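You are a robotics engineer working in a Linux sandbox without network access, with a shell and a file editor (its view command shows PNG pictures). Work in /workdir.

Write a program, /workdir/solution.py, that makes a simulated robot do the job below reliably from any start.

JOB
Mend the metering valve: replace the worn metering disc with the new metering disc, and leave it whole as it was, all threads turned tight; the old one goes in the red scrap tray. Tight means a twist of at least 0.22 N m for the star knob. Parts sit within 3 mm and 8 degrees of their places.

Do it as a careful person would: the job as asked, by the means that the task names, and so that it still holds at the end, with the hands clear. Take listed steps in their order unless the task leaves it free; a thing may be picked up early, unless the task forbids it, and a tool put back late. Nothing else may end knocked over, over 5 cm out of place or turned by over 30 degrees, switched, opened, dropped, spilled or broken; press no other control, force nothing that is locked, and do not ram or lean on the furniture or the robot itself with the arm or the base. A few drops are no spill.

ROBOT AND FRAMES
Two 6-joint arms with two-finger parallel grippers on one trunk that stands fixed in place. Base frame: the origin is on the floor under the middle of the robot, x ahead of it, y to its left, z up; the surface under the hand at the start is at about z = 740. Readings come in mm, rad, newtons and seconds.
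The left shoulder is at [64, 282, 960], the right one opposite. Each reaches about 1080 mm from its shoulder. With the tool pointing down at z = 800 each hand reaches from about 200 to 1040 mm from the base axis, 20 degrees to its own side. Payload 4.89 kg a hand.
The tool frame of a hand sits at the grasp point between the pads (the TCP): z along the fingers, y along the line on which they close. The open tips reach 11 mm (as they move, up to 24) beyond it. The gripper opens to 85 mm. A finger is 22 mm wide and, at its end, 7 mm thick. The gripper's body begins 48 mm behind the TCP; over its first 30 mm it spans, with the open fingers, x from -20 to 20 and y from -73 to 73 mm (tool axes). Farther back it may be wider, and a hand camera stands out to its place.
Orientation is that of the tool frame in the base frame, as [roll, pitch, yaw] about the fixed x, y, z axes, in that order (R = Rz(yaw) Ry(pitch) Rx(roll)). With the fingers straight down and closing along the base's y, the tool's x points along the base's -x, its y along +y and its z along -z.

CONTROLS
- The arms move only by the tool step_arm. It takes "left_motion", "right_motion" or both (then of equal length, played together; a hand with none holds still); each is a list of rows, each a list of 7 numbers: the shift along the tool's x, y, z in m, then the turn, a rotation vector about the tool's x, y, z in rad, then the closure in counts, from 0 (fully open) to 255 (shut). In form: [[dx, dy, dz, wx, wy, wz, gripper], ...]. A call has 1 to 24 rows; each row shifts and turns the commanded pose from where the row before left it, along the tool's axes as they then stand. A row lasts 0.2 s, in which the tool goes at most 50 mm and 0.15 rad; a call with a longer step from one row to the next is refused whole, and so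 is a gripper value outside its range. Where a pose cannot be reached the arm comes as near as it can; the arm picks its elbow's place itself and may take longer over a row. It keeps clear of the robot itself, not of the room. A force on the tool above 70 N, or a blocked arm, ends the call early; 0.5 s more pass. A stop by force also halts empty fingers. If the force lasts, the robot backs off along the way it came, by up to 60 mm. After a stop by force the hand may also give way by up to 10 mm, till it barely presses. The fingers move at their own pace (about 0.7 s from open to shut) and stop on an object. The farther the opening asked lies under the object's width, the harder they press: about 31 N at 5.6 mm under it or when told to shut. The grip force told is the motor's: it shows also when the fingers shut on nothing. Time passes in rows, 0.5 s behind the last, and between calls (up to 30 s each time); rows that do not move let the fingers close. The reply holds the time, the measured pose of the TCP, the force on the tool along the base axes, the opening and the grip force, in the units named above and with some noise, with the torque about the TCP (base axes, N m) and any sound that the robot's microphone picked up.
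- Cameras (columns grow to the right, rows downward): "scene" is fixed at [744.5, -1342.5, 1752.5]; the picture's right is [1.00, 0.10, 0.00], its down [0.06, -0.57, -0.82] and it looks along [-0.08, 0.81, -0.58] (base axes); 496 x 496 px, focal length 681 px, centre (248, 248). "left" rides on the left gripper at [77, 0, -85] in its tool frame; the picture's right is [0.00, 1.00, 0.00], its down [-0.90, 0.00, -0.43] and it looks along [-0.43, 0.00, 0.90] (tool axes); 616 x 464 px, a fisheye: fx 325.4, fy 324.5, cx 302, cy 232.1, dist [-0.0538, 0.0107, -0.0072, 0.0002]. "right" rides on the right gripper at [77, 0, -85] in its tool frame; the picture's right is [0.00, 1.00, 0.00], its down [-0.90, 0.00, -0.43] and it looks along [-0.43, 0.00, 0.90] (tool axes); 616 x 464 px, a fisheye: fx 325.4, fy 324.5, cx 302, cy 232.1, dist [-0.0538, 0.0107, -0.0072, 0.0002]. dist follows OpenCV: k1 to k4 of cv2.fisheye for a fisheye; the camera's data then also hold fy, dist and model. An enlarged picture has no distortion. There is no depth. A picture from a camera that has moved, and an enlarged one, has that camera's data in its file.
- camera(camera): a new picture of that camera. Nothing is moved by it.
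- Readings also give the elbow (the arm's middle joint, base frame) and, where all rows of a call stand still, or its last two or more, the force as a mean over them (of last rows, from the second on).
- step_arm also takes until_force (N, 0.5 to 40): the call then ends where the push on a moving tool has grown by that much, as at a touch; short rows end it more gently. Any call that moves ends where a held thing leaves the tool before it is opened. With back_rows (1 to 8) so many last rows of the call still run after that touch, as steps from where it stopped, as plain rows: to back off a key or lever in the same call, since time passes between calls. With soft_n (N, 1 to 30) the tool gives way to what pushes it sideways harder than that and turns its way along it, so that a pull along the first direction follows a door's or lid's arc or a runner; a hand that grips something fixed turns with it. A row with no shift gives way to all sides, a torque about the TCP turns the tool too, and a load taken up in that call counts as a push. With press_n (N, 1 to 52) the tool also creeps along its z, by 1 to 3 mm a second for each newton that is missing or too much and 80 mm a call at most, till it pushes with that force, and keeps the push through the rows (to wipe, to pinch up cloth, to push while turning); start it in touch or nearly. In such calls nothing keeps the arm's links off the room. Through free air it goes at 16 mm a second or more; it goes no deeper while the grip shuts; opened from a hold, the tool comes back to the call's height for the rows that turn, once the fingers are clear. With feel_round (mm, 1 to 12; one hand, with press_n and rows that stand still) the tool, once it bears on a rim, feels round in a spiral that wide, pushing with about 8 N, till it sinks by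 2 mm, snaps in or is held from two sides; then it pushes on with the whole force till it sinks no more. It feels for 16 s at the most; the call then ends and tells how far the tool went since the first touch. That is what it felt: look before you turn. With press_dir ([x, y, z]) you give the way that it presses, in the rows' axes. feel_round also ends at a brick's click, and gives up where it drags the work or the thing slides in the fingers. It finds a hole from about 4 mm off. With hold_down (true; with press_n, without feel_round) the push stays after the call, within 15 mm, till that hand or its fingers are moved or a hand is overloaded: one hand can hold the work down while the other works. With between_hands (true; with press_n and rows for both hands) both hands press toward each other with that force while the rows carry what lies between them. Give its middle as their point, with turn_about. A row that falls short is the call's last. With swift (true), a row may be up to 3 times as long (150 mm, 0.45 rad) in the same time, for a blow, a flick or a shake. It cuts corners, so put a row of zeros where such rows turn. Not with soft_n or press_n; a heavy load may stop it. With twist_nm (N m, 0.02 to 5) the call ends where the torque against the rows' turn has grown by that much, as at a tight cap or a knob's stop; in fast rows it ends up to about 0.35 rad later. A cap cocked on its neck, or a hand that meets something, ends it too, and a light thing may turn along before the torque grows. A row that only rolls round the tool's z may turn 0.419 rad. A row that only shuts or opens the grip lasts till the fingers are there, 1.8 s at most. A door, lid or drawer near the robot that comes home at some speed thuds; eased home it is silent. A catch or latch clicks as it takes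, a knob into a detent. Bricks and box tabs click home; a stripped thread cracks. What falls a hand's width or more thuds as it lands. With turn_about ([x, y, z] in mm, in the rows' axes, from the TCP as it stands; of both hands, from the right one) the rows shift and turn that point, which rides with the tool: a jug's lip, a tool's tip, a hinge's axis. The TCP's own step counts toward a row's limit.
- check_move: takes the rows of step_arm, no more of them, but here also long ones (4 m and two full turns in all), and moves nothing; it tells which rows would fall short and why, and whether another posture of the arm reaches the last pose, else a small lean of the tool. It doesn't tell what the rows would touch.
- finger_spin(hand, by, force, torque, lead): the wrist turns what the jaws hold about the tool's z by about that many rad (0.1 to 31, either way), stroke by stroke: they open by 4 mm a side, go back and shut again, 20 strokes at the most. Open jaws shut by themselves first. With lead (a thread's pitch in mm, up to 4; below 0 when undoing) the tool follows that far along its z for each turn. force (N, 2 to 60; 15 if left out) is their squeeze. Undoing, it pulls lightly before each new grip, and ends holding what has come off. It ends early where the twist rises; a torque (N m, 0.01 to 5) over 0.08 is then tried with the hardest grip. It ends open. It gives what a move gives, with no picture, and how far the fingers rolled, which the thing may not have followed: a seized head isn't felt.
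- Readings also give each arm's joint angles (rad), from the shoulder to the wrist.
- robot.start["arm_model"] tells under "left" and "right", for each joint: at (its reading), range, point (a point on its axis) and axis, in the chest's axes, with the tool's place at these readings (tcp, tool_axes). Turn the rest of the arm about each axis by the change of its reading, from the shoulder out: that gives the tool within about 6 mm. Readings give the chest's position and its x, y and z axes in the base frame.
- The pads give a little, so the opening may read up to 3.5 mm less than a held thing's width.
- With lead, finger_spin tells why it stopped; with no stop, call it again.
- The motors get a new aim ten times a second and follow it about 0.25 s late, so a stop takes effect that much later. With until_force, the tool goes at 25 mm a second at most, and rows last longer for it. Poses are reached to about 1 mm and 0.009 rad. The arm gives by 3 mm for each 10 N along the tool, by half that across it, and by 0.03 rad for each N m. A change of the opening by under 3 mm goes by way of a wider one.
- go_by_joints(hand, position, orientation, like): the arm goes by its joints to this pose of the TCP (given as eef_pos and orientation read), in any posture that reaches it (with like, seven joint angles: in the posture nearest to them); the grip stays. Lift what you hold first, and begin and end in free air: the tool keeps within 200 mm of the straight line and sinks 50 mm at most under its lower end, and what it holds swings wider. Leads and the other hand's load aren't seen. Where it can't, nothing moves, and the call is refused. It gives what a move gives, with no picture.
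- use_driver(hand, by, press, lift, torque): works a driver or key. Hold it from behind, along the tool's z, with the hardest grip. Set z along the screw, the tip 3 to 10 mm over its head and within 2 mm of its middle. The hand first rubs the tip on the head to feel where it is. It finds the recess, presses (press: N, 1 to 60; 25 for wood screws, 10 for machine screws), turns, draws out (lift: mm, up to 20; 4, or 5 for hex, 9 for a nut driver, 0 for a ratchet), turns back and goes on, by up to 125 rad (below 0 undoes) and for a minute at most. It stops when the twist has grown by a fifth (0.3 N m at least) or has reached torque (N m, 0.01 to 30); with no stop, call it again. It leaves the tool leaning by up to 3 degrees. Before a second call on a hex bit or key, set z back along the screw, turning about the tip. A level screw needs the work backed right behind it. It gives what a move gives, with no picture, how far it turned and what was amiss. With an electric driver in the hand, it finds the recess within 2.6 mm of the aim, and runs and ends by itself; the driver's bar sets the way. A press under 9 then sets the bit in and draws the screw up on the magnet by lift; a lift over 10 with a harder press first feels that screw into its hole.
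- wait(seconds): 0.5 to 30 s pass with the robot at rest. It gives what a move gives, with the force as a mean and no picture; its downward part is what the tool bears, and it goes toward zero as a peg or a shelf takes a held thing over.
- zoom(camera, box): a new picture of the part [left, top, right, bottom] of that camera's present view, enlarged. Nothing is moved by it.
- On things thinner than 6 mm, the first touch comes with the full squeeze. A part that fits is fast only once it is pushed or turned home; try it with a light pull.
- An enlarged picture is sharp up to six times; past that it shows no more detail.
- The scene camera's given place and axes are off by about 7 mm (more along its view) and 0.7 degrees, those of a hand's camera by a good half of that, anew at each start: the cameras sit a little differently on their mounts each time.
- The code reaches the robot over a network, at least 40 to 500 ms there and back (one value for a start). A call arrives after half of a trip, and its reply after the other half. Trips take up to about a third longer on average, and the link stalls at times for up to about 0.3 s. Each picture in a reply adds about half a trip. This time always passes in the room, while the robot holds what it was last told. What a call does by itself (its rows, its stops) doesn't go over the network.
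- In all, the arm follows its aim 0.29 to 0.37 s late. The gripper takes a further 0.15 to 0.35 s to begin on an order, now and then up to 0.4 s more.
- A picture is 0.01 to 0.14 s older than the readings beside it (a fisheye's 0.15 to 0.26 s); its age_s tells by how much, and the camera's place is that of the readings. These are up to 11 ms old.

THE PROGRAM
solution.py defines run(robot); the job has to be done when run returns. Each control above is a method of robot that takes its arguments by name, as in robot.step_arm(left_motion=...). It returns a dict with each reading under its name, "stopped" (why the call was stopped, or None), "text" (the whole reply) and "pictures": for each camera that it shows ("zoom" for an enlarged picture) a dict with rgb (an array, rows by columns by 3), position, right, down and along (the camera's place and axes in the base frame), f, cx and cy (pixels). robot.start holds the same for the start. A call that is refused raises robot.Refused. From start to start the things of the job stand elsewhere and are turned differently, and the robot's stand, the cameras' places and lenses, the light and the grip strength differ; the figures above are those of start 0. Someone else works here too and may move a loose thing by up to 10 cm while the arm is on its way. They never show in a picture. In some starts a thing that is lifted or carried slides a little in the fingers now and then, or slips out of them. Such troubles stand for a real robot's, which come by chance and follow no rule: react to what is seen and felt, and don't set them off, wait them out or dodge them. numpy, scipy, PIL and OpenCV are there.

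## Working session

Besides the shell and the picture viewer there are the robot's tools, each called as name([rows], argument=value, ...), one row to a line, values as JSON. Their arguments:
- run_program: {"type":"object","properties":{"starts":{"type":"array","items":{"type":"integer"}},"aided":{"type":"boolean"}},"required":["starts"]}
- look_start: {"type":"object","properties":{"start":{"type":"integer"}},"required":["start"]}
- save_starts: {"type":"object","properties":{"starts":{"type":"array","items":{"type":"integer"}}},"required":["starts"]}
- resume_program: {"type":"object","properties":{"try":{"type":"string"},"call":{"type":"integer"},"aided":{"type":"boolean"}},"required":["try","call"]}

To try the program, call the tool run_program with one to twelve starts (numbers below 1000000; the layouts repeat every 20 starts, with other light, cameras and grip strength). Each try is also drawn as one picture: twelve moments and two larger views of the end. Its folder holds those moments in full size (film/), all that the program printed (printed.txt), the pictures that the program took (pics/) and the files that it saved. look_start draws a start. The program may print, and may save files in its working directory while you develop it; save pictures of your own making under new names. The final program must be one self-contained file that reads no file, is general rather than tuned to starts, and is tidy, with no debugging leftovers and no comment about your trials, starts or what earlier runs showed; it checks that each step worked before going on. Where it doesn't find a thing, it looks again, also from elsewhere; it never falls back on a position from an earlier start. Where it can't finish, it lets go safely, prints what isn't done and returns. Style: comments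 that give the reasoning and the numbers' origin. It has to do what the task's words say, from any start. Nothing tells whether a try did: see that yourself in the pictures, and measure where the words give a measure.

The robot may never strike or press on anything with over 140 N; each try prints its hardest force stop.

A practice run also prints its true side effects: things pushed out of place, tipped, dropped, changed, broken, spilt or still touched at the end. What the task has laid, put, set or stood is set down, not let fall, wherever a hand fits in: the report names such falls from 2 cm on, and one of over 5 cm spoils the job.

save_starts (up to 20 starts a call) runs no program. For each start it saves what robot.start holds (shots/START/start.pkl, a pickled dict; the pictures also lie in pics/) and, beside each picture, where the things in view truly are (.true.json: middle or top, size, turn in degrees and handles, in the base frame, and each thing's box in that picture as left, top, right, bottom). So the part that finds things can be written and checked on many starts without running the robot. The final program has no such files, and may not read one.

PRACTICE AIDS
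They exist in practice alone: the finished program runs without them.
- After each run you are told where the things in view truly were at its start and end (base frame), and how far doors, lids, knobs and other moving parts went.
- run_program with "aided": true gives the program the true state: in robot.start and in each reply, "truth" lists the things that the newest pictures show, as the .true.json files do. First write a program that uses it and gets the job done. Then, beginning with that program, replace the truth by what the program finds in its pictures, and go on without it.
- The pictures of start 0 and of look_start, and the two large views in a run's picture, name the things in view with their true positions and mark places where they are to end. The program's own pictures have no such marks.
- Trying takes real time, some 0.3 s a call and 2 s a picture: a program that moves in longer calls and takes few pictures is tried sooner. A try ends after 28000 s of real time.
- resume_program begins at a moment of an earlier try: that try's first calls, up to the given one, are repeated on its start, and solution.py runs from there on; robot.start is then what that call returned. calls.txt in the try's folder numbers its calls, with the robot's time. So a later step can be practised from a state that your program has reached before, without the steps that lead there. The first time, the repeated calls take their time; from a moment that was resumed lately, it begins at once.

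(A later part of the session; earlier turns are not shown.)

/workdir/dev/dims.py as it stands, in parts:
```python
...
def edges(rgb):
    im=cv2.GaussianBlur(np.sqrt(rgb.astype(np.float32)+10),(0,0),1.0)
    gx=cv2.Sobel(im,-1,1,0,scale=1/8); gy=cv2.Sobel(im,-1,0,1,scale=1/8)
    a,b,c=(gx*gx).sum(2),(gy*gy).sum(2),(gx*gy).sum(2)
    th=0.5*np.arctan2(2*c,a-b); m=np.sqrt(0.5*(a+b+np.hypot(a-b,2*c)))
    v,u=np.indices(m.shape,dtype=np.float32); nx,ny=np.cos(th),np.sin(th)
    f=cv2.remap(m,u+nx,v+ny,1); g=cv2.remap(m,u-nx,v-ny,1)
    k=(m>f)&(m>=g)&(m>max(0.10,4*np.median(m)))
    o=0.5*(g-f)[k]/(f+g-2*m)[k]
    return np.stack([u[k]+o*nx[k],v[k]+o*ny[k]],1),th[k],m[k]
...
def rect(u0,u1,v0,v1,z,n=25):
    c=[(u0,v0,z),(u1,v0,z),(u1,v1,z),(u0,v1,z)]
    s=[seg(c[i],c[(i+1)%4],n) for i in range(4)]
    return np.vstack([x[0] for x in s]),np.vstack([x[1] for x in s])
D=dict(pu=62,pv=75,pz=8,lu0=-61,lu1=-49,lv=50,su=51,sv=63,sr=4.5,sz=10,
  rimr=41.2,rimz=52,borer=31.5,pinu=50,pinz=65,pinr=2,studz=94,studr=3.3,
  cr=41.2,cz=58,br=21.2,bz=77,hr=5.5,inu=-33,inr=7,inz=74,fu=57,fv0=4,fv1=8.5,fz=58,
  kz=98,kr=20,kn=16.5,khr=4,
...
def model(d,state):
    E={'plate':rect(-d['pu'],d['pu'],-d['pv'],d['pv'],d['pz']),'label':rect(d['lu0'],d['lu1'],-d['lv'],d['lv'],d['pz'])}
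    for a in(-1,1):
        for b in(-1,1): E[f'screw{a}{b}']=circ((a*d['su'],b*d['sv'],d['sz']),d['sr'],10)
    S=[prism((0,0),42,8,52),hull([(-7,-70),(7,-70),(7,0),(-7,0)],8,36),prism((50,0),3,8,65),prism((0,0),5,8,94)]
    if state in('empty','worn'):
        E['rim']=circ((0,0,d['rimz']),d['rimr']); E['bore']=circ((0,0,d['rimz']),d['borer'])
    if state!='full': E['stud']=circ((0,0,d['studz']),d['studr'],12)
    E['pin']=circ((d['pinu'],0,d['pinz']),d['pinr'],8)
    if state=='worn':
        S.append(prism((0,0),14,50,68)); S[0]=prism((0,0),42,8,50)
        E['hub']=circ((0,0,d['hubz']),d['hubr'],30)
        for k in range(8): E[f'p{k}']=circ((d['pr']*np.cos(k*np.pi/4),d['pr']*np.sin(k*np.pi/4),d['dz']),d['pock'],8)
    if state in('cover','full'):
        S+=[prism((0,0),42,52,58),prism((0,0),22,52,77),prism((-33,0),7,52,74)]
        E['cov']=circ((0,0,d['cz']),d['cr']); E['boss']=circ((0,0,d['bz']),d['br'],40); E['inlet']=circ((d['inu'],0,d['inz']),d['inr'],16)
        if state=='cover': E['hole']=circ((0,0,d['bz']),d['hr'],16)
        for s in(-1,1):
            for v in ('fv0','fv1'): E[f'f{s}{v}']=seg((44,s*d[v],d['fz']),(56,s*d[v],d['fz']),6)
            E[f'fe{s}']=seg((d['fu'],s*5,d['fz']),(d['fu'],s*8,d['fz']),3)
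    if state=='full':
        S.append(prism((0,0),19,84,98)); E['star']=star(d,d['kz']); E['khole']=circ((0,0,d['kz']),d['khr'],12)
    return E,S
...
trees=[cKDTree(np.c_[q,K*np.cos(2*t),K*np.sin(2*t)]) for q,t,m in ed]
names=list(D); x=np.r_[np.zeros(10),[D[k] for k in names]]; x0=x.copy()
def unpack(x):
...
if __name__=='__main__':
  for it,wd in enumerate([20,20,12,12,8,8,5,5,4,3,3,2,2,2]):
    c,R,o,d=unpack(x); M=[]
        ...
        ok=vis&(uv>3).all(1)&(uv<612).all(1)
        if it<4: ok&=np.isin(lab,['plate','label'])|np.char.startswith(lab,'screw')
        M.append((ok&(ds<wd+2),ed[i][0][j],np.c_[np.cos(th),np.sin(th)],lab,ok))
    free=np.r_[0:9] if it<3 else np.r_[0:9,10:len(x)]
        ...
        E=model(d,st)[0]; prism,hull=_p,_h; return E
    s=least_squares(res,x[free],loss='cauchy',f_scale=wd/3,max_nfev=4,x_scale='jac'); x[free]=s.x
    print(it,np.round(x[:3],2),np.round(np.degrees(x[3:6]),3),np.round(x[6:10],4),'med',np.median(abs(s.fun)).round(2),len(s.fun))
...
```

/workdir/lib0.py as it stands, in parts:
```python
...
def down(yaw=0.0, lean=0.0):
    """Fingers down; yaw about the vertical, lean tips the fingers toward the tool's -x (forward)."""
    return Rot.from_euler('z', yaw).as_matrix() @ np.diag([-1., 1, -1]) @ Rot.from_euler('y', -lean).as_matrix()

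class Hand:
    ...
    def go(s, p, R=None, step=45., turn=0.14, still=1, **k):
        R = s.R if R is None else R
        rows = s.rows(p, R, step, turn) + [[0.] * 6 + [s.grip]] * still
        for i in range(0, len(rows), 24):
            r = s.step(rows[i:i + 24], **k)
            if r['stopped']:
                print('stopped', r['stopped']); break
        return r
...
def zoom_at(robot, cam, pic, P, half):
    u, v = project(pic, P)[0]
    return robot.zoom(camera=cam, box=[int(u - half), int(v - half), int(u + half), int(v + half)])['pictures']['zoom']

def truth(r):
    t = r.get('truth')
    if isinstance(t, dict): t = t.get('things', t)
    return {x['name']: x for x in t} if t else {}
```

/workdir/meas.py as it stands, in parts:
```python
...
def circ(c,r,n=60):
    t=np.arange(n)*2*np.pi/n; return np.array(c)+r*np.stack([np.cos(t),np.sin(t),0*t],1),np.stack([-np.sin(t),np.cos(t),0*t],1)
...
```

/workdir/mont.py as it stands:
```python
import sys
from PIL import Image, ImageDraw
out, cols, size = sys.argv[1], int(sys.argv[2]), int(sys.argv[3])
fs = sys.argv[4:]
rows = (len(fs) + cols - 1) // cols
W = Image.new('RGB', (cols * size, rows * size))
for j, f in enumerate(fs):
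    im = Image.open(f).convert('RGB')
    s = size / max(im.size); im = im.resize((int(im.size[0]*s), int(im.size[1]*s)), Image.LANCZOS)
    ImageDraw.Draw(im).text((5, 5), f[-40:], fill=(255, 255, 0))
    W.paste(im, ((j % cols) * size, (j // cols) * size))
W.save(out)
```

View /workdir/tmp/a.png

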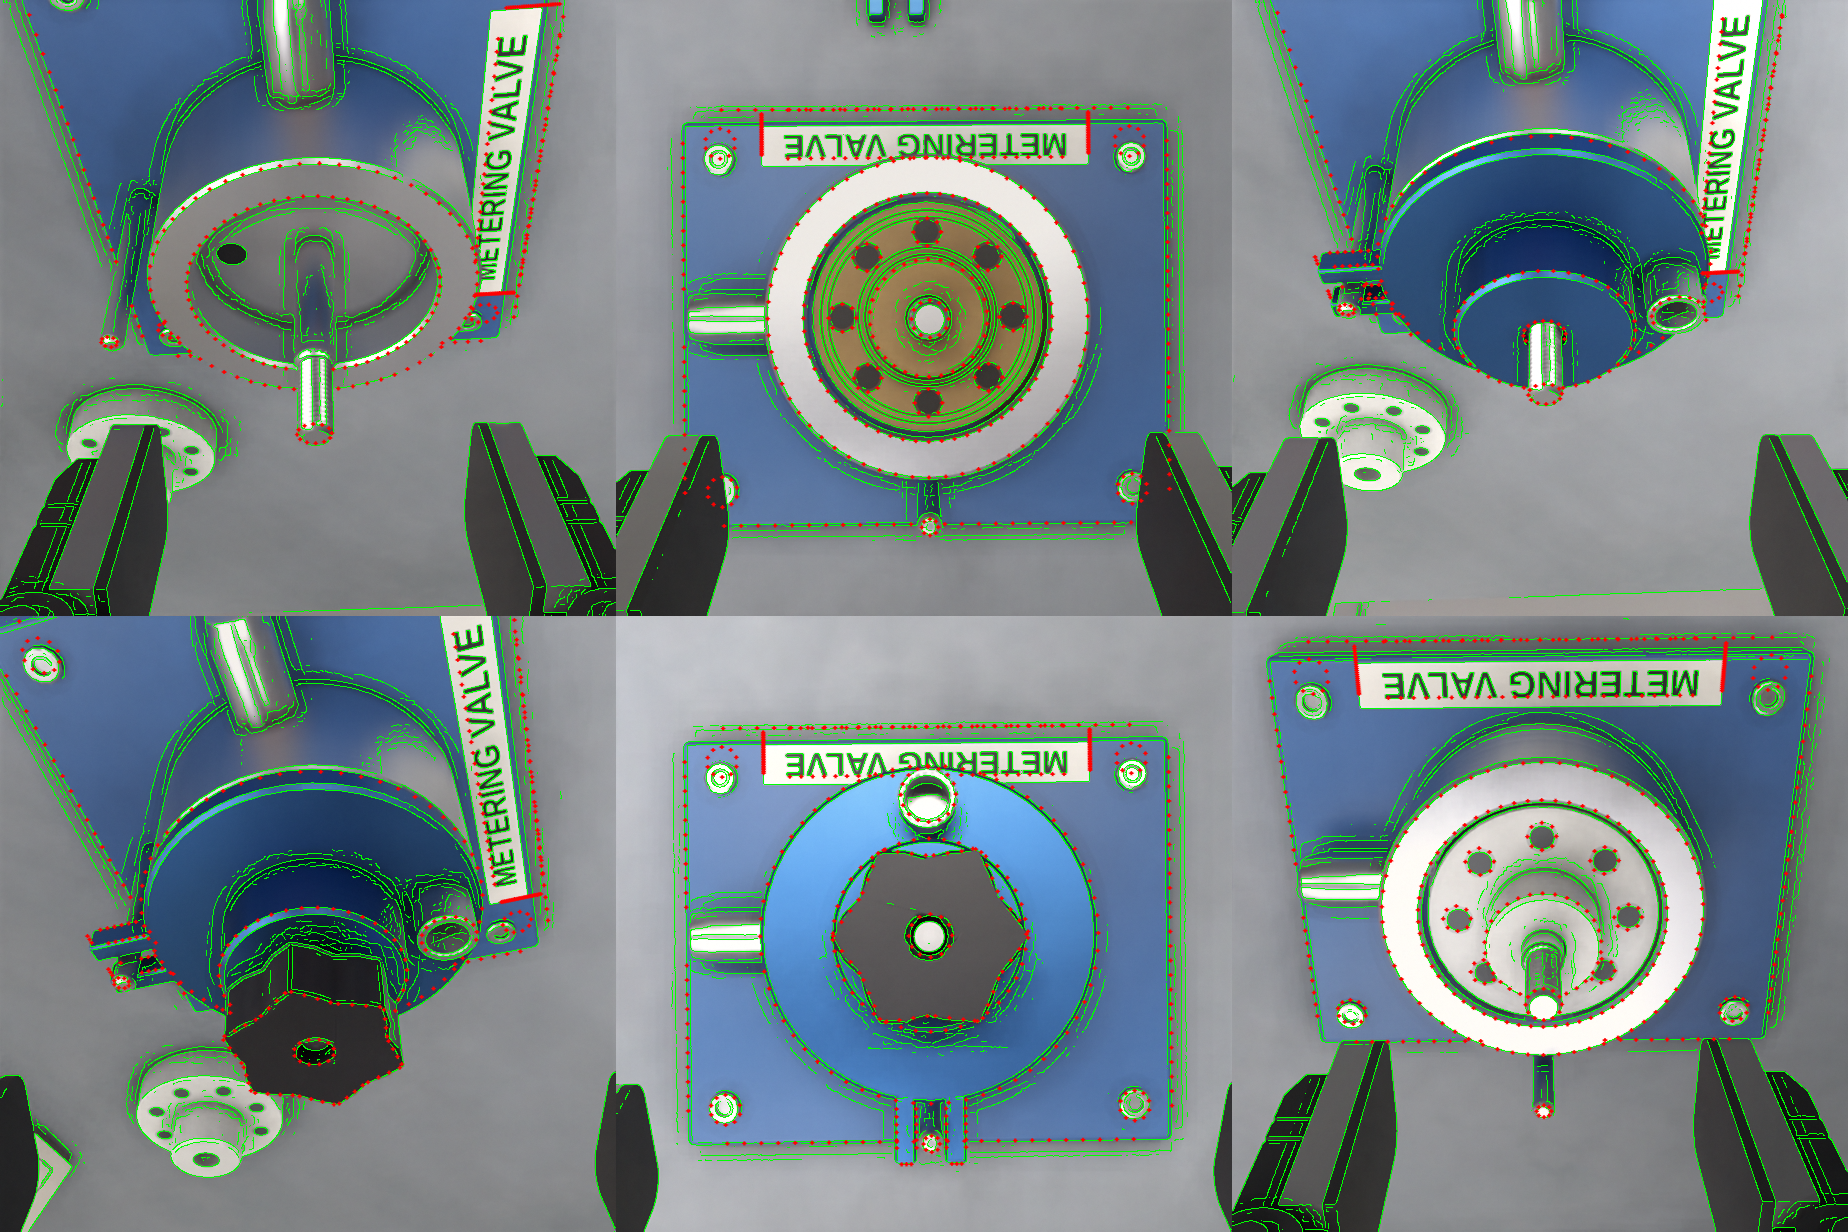

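```bash
cd /workdir && python - <<'E'
s=open('dev/dims.py').read()
s=s.replace("max(0.10,4*np.median(m))","max(0.33,4*np.median(m))")
s=s.replace("D=dict(pu=62,pv=75,pz=8,lu0=-61,lu1=-49,lv=50,su=51,sv=63,sr=4.5,sz=10,","D=dict(pu0=-60,pu=64.5,pv=74.5,pz=8,lu0=-59,lu1=-47,lv=50.5,su0=-49,su=54,sv=64,sr=4.5,sz=9,")
s=s.replace("rect(-d['pu'],d['pu']","rect(d['pu0'],d['pu']").replace("circ((a*d['su'],","circ((d['su'] if a>0 else d['su0'],")
s=s.replace("cr=41.2,cz=58,br=21.2,bz=77,hr=5.5,inu=-33,inr=7,inz=74,fu=57,fv0=4,fv1=8.5,fz=58,","cr=42,cz=58,br=21.5,bz=77,hr=5.3,inu=-33,inr=7,inz=73,fu=57,fv0=4,fv1=8.7,fz=58,")
s=s.replace("x=np.r_[np.zeros(10),","x=np.r_[[-1.37,-0.23,-6.3,.007,.0015,.0056,0,0,0,0],").replace("[20,20,12,12,8,8,5,5,4,3,3,2,2,2]","[12,12,10,10,8,8,5,5,4,3,3,2,2,2,2,2]").replace("max_nfev=4","max_nfev=12")
s=s.replace("        if it<4: ok&=np.isin(lab,['plate','label'])|np.char.startswith(lab,'screw')\n","")
open('dev/dims.py','w').write(s)
E
time python dev/dims.py | tail -6;  python dev/dims.py f | tail -4 | head -3
```

```text
12 [-1.48 -1.93 -5.98] [-0.042  0.113  0.25 ] [-0.01   -0.5031  0.0023  0.    ] med 0.38 5436
13 [-1.48 -1.93 -5.94] [-0.042  0.113  0.25 ] [-0.0098 -0.5028  0.0023  0.    ] med 0.38 5435
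14 [-1.48 -1.93 -5.95] [-0.042  0.113  0.25 ] [-0.0097 -0.5027  0.0023  0.    ] med 0.38 5435
15 [-1.48 -1.93 -5.94] [-0.042  0.113  0.25 ] [-0.0098 -0.5028  0.0023  0.    ] med 0.38 5435
{'pu0': -59.86, 'pu': 64.81, 'pv': 73.98, 'pz': 9.73, 'lu0': -58.54, 'lu1': -46.23, 'lv': 50.54, 'su0': -48.12, 'su': 53.86, 'sv': 63.53, 'sr': 4.51, 'sz': 10.71, 'rimr': 41.39, 'rimz': 52.05, 'borer': 32.16, 'pinu': 50.41, 'pinz': 66.04, 'pinr': 1.92, 'studz': 95.29, 'studr': 3.04, 'cr': 42.26, 'cz': 58.0, 'br': 21.13, 'bz': 77.09, 'hr': 5.33, 'inu': -32.16, 'inr': 6.97, 'inz': 71.85, 'fu': 57.29, 'fv0': 3.86, 'fv1': 8.81, 'fz': 58.71, 'kz': 98.2, 'kr': 20.31, 'kn': 16.22, 'khr': 4.43, 'dr': 29.4, 'dz': 50.17, 'hubr': 13.28, 'hubz': 68.41, 'dhr': 5.5, 'pr': 22.27, 'pock': 3.67}
{'bore': (0.31, 466, 474), 'boss': (0.43, 213, 233), 'cov': (0.46, 362, 378), 'f-1fv0': (0.35, 38, 38), 'f-1fv1': (0.47, 41, 42), 'f1fv0': (0.62, 35, 37), 'f1fv1': (0.44, 38, 42), 'fe-1': (0.18, 21, 21), 'fe1': (0.11, 19, 21), 'hole': (0.34, 32, 33), 'hub': (0.94, 95, 111), 'inlet': (0.39, 96, 96), 'khole': (0.87, 48, 48), 'label': (0.25, 1332, 1354), 'p0': (0.36, 16, 16), 'p1': (0.4, 23, 24), 'p2': (0.65, 24, 24), 'p3': (0.53, 29, 29), 'p4': (0.37, 32, 32), 'p5': (0.54, 31, 32), 'p6': (0.48, 30, 32), 'p7': (0.39, 25, 28), 'pin': (0.67, 106, 120), 'plate': (0.46, 1054, 1116), 'rim': (0.38, 435, 476), 'screw-1-1': (0.42, 110, 110), 'screw-11': (0.61, 122, 126), 'screw1-1': (0.52, 102, 116), 'screw11': (0.51, 113, 130), 'star': (0.69, 181, 192), 'stud': (0.34, 123, 132)}
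14 [-1.48 -1.93 -6.05] [-0.04   0.114  0.249] [-1.040e-02 -5.025e-01  2.300e-03  5.000e-04] med 0.38 5436
15 [-1.48 -1.93 -6.05] [-0.04   0.114  0.249] [-1.060e-02 -5.024e-01  2.300e-03  5.000e-04] med 0.38 5436
{'pu0': -59.86, 'pu': 64.81, 'pv': 73.97, 'pz': 9.73, 'lu0': -58.53, 'lu1': -46.23, 'lv': 50.53, 'su0': -48.12, 'su': 53.86, 'sv': 63.52, 'sr': 4.5, 'sz': 10.71, 'rimr': 41.39, 'rimz': 52.04, 'borer': 32.16, 'pinu': 50.41, 'pinz': 66.03, 'pinr': 1.92, 'studz': 95.29, 'studr': 3.04, 'cr': 42.26, 'cz': 57.99, 'br': 21.13, 'bz': 77.09, 'hr': 5.33, 'inu': -32.16, 'inr': 6.97, 'inz': 71.85, 'fu': 57.29, 'fv0': 3.86, 'fv1': 8.81, 'fz': 58.7, 'kz': 98.2, 'kr': 20.31, 'kn': 16.22, 'khr': 4.43, 'dr': 29.4, 'dz': 50.17, 'hubr': 13.28, 'hubz': 68.41, 'dhr': 5.5, 'pr': 22.27, 'pock': 3.67}
real	0m11.623s
user	0m18.464s
sys	0m0.150s
```

View /workdir/tmp/a.png

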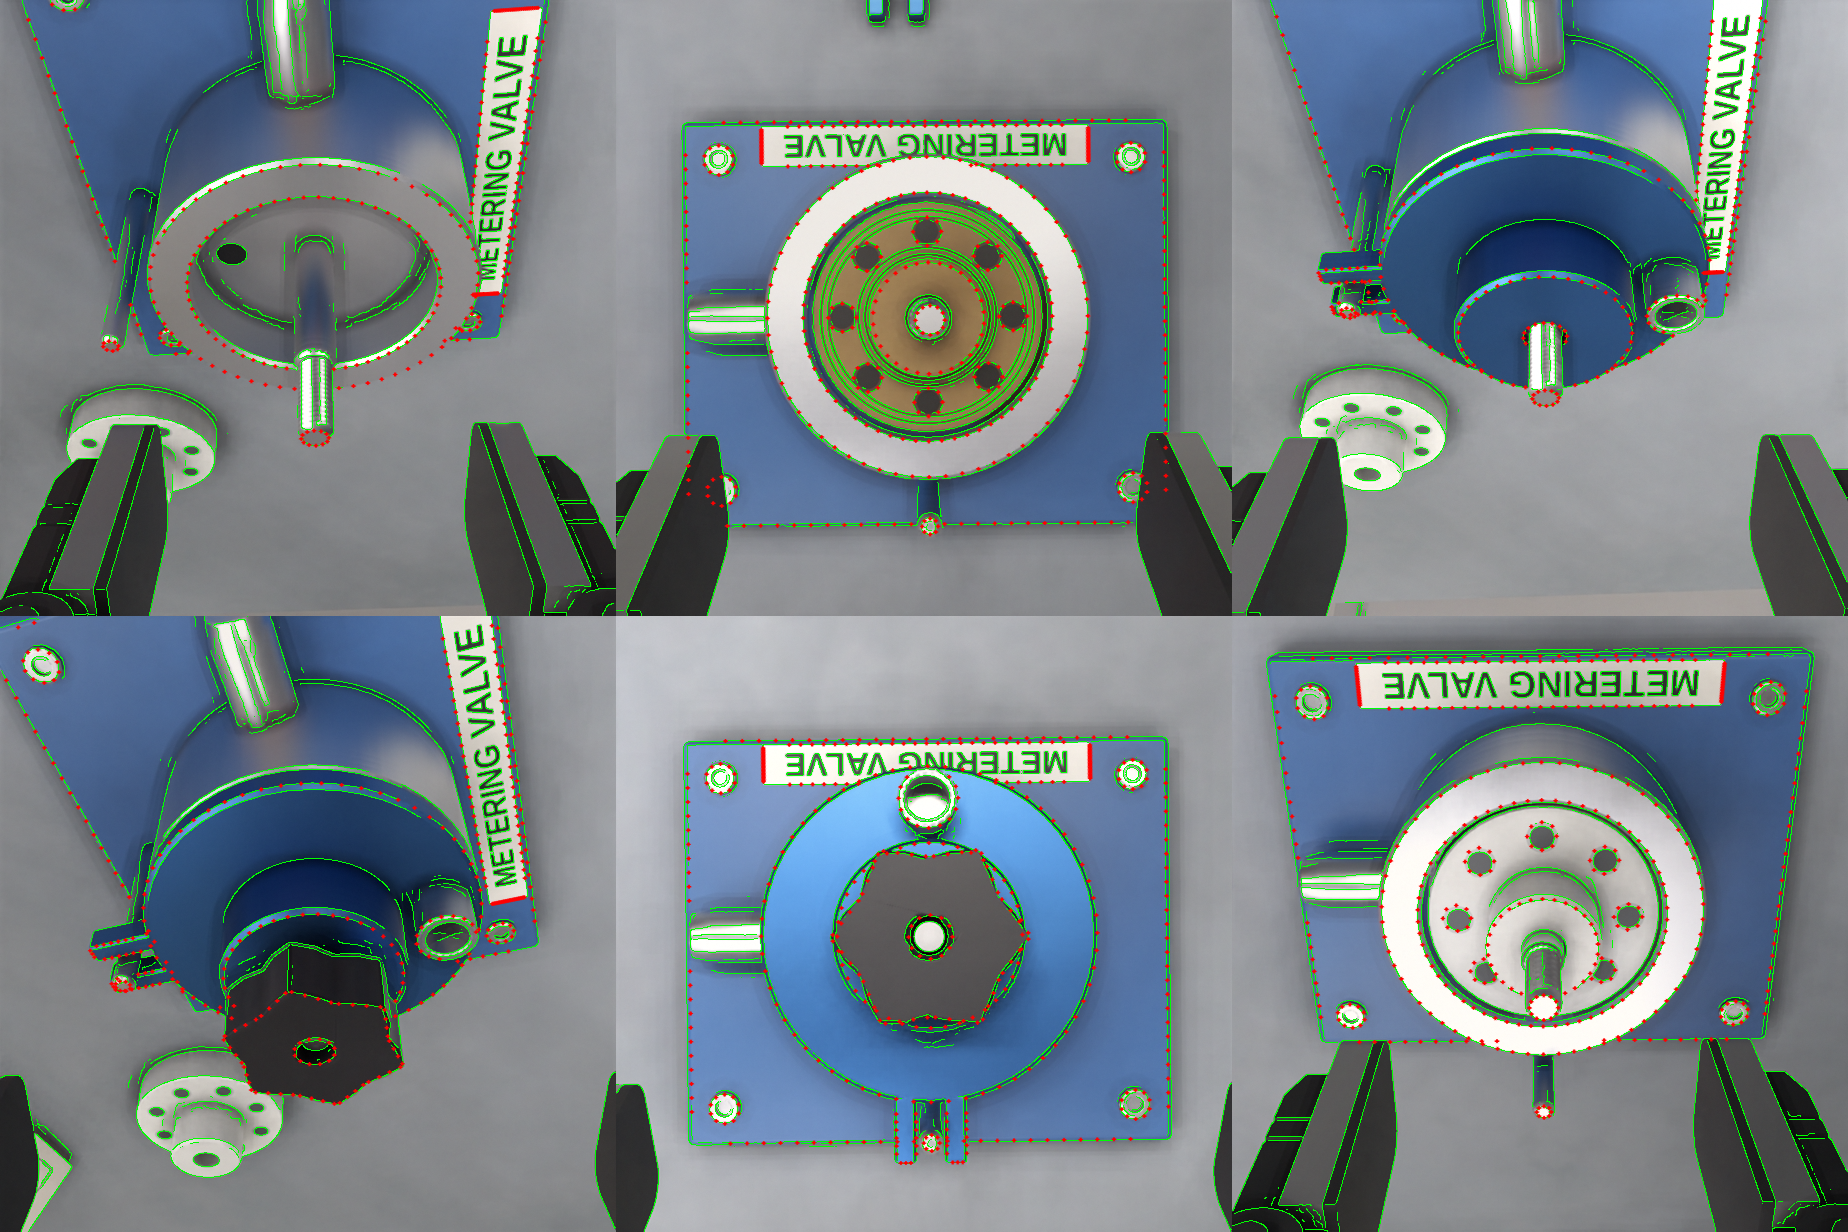

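```bash
cd /workdir && python mont.py tmp/a.png 5 380 $(for i in $(seq 0 19); do echo shots/$i/pics/000_scene.png; done) && python - <<'E'
import pickle,numpy as np,json,glob
for s in range(20):
    st=pickle.load(open(f'shots/{s}/start.pkl','rb'))
    T={}
    for f in glob.glob(f'shots/{s}/pics/*.true.json'):
        for t in json.load(open(f))['things']: T[t['name']]=t
    print(s,np.round(st['left_eef_pos']),np.round(st['right_eef_pos']),[T[n].get('centre') for n in ('door lever','label feeder') if n in T])
E
```

```text
0 [ 593.  302. 1044.] [ 660. -342. 1078.] [[573.0, 731.0, 1021.0]]
1 [ 671.  332. 1049.] [ 530. -183. 1091.] []
2 [ 607.  256. 1123.] [ 536. -162. 1117.] []
3 [ 527.  295. 1058.] [ 605. -184. 1042.] [[576.0, -460.0, 777.0]]
4 [ 635.  301. 1090.] [ 523. -200. 1077.] [[972.0, 561.0, 1021.0], [576.0, -460.0, 777.0]]
5 [ 584.  281. 1093.] [ 632. -275. 1025.] [[576.0, -460.0, 777.0]]
6 [ 505.  244. 1100.] [ 690. -284. 1023.] [[576.0, -460.0, 777.0]]
7 [ 573.  247. 1064.] [ 497. -259. 1102.] [[922.0, 511.0, 1021.0], [526.0, -510.0, 777.0]]
8 [ 606.  298. 1025.] [ 535. -168. 1048.] []
9 [ 664.  285. 1059.] [ 524. -200. 1043.] []
10 [ 635.  376. 1080.] [ 647. -250. 1052.] [[972.0, 561.0, 1021.0], [576.0, -460.0, 777.0]]
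11 [ 534.  328. 1024.] [ 596. -199. 1056.] []
12 [ 618.  403. 1094.] [ 533. -174. 1043.] [[609.0, 837.0, 1021.0]]
13 [ 703.  376. 1048.] [ 607. -172. 1031.] [[573.0, 801.0, 1021.0]]
14 [ 576.  259. 1078.] [ 642. -289. 1028.] [[922.0, 511.0, 1021.0], [526.0, -510.0, 777.0]]
15 [ 619.  301. 1118.] [ 692. -266. 1034.] [[526.0, -510.0, 777.0]]
16 [ 666.  246. 1030.] [ 563. -285. 1080.] [[922.0, 511.0, 1021.0], [526.0, -510.0, 777.0]]
17 [ 619.  198. 1022.] [ 520. -208. 1117.] [[922.0, 511.0, 1021.0]]
18 [ 592.  236. 1095.] [ 526. -194. 1054.] [[526.0, -510.0, 777.0]]
19 [ 494.  265. 1058.] [ 570. -241. 1031.] []
```

View /workdir/tmp/a.png

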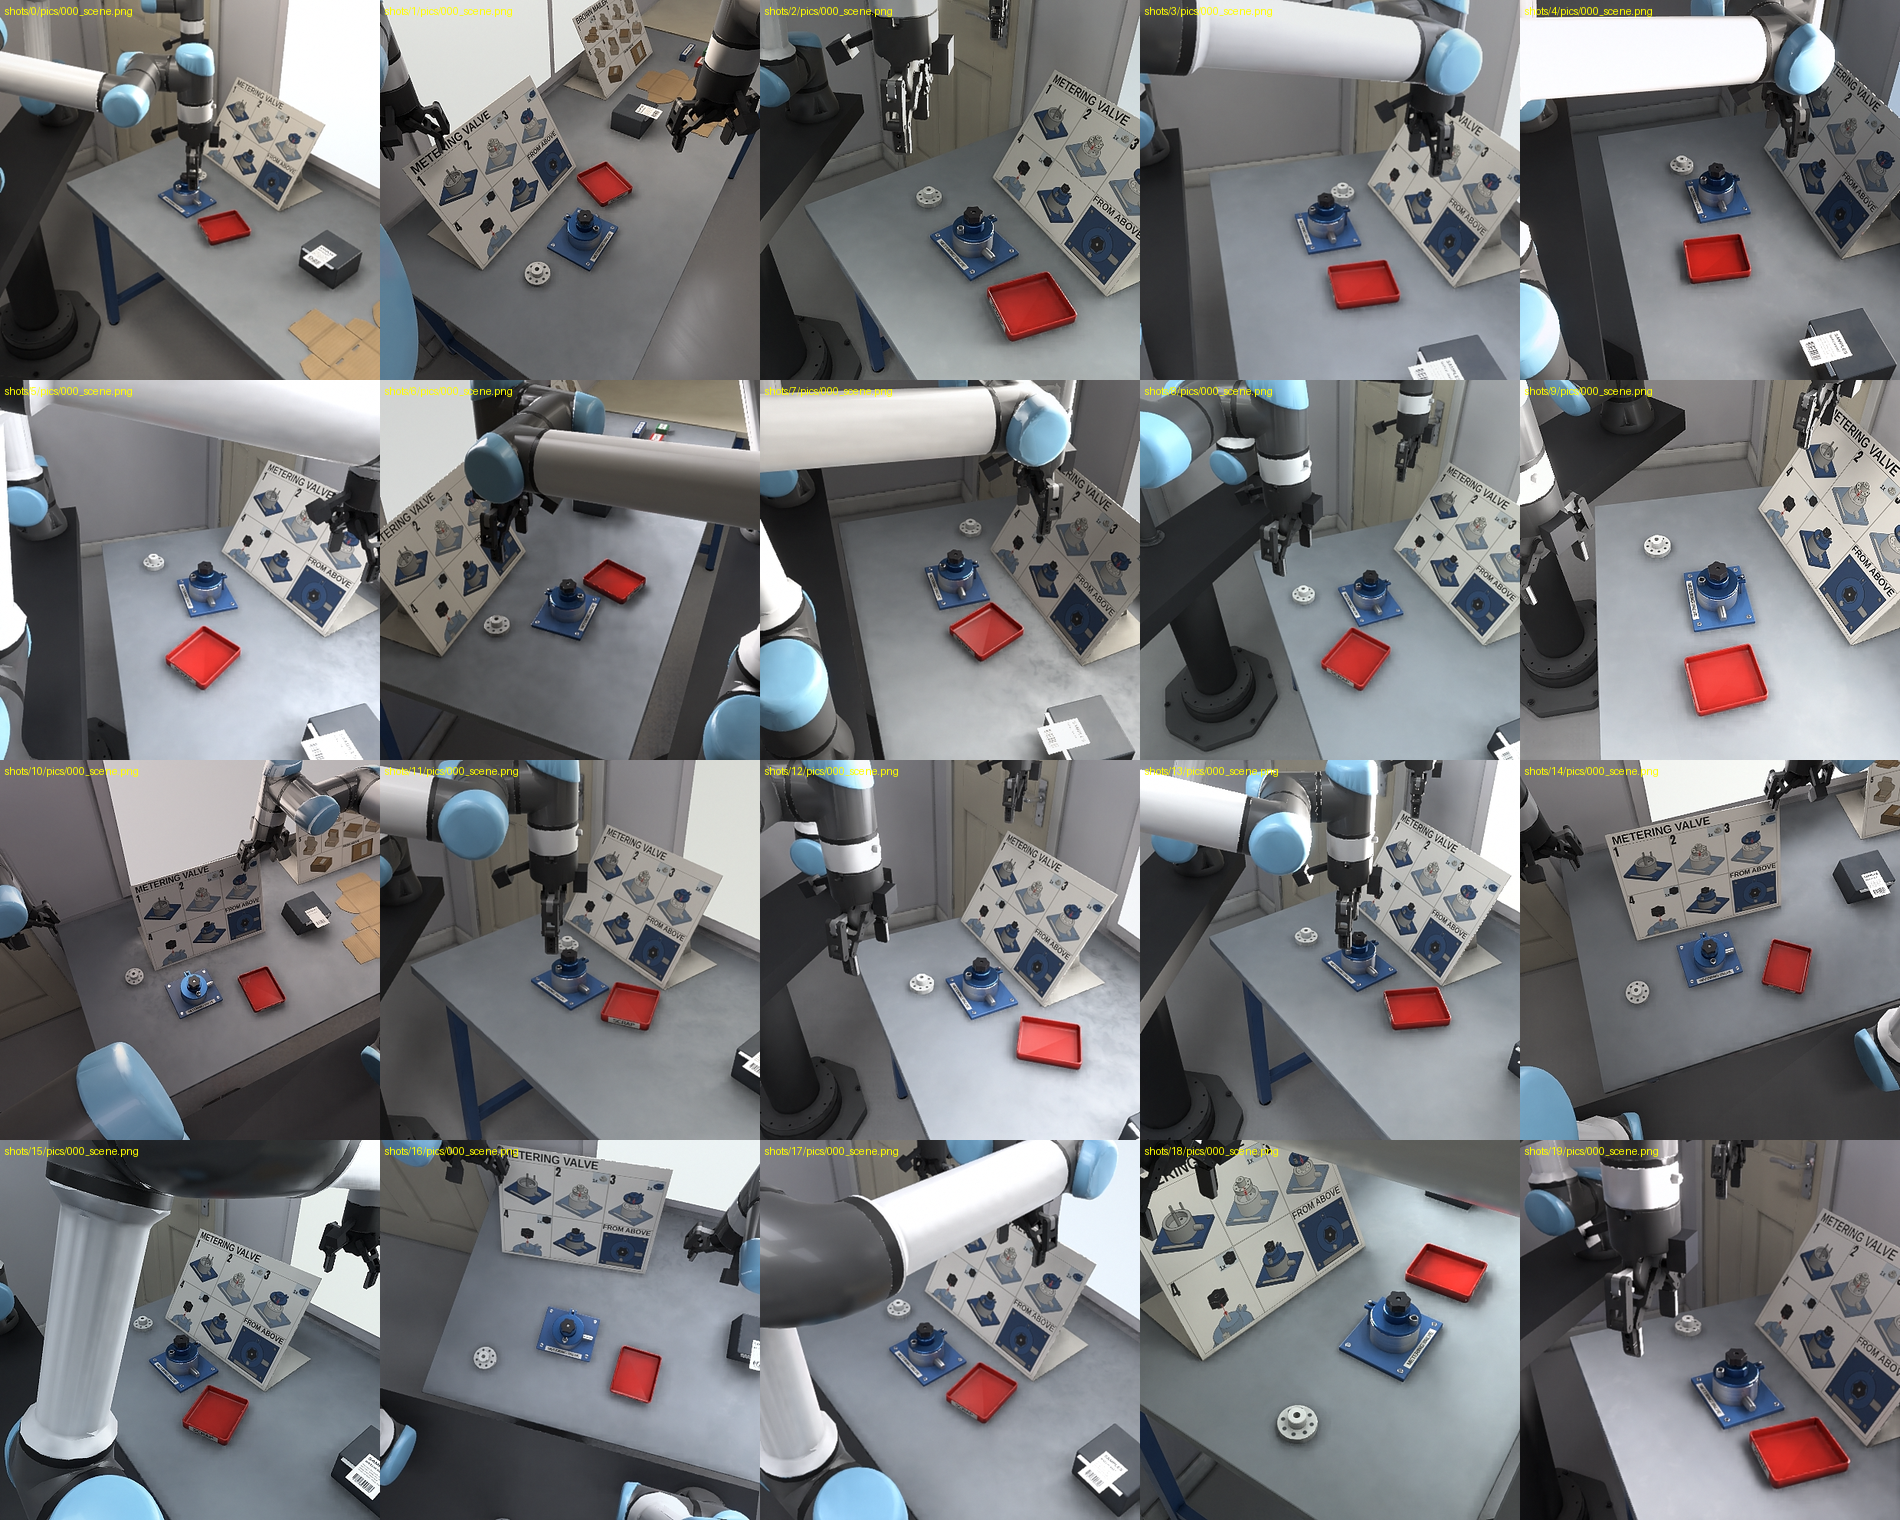

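```bash
cd /workdir && cat > solution.py <<'E'
from lib0 import *
def run(robot):
    T = truth(robot.start)
    k = T['star knob']; V = np.array([*k['centre'][:2], 790.]); u = np.radians(k['yaw'] + 90)
    side = 'right' if u > 0.3 or int(robot.start['left_eef_pos'][0]) % 2 else 'left'
    H = Hand(robot, side); O = Hand(robot, 'left' if side == 'right' else 'right')
    O.go([420, 560 if side == 'right' else -560, 1100])
    pics = {}
    def view(tag, P, yaw, lean, dist, size=None):
        R = down(yaw, lean)
        p = np.array(P) - R @ np.array([-0.43, 0, 0.903]) * dist - R @ np.array([77, 0, -85.])
        H.go([H.p[0], H.p[1], max(H.p[2], 900)]); H.go([p[0], p[1], max(p[2], 900)], R); H.go(p, R, still=2)
        r = robot.camera(camera=side); pic = r['pictures'][side]; T.update(truth(r))
        for t, q in [(tag, pic)] + ([(tag + 'z', zoom_at(robot, side, pic, P, 325 * size / dist))] if size else []):
            q['tcp'] = H.p.copy(); q['R'] = H.R.copy(); q['w'] = H.w; q['truth'] = dict(T); q['joints'] = H.r[side + '_joint angles']; pics[t] = q
        if np.linalg.norm(H.p - p) > 4: print(tag, 'short', np.round(H.p - p))
    e = np.array([np.cos(u), np.sin(u), 0])
    view('over', V - 60 * e - [0, 0, 50], u, -0.44, 440)
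    view('front', V + 100 * e, u, 0.2, 400)
    view('a', V, u, -0.4, 300, 95)
    view('b', V, u + 1.4, 0.15, 200, 95)
    view('c', V, u - 1.4, 0.15, 200, 95)
    view('d', V, u, 0, 200, 95)
    view('e', V + [0, 0, 30], u, 0.55, 190, 50)
    d = np.array(T['new metering disc']['centre'])
    view('disc', d, u, 0, 190, 60)
    view('disc2', d, u + 0.5, 0, 150, 45)
    view('tray', np.array(T['red scrap tray']['centre']), u, 0, 240, 110)
    pickle.dump(pics, open('pics.pkl', 'wb'))
    print(side, H.r['t'])
E
```

```text
(no output)
```

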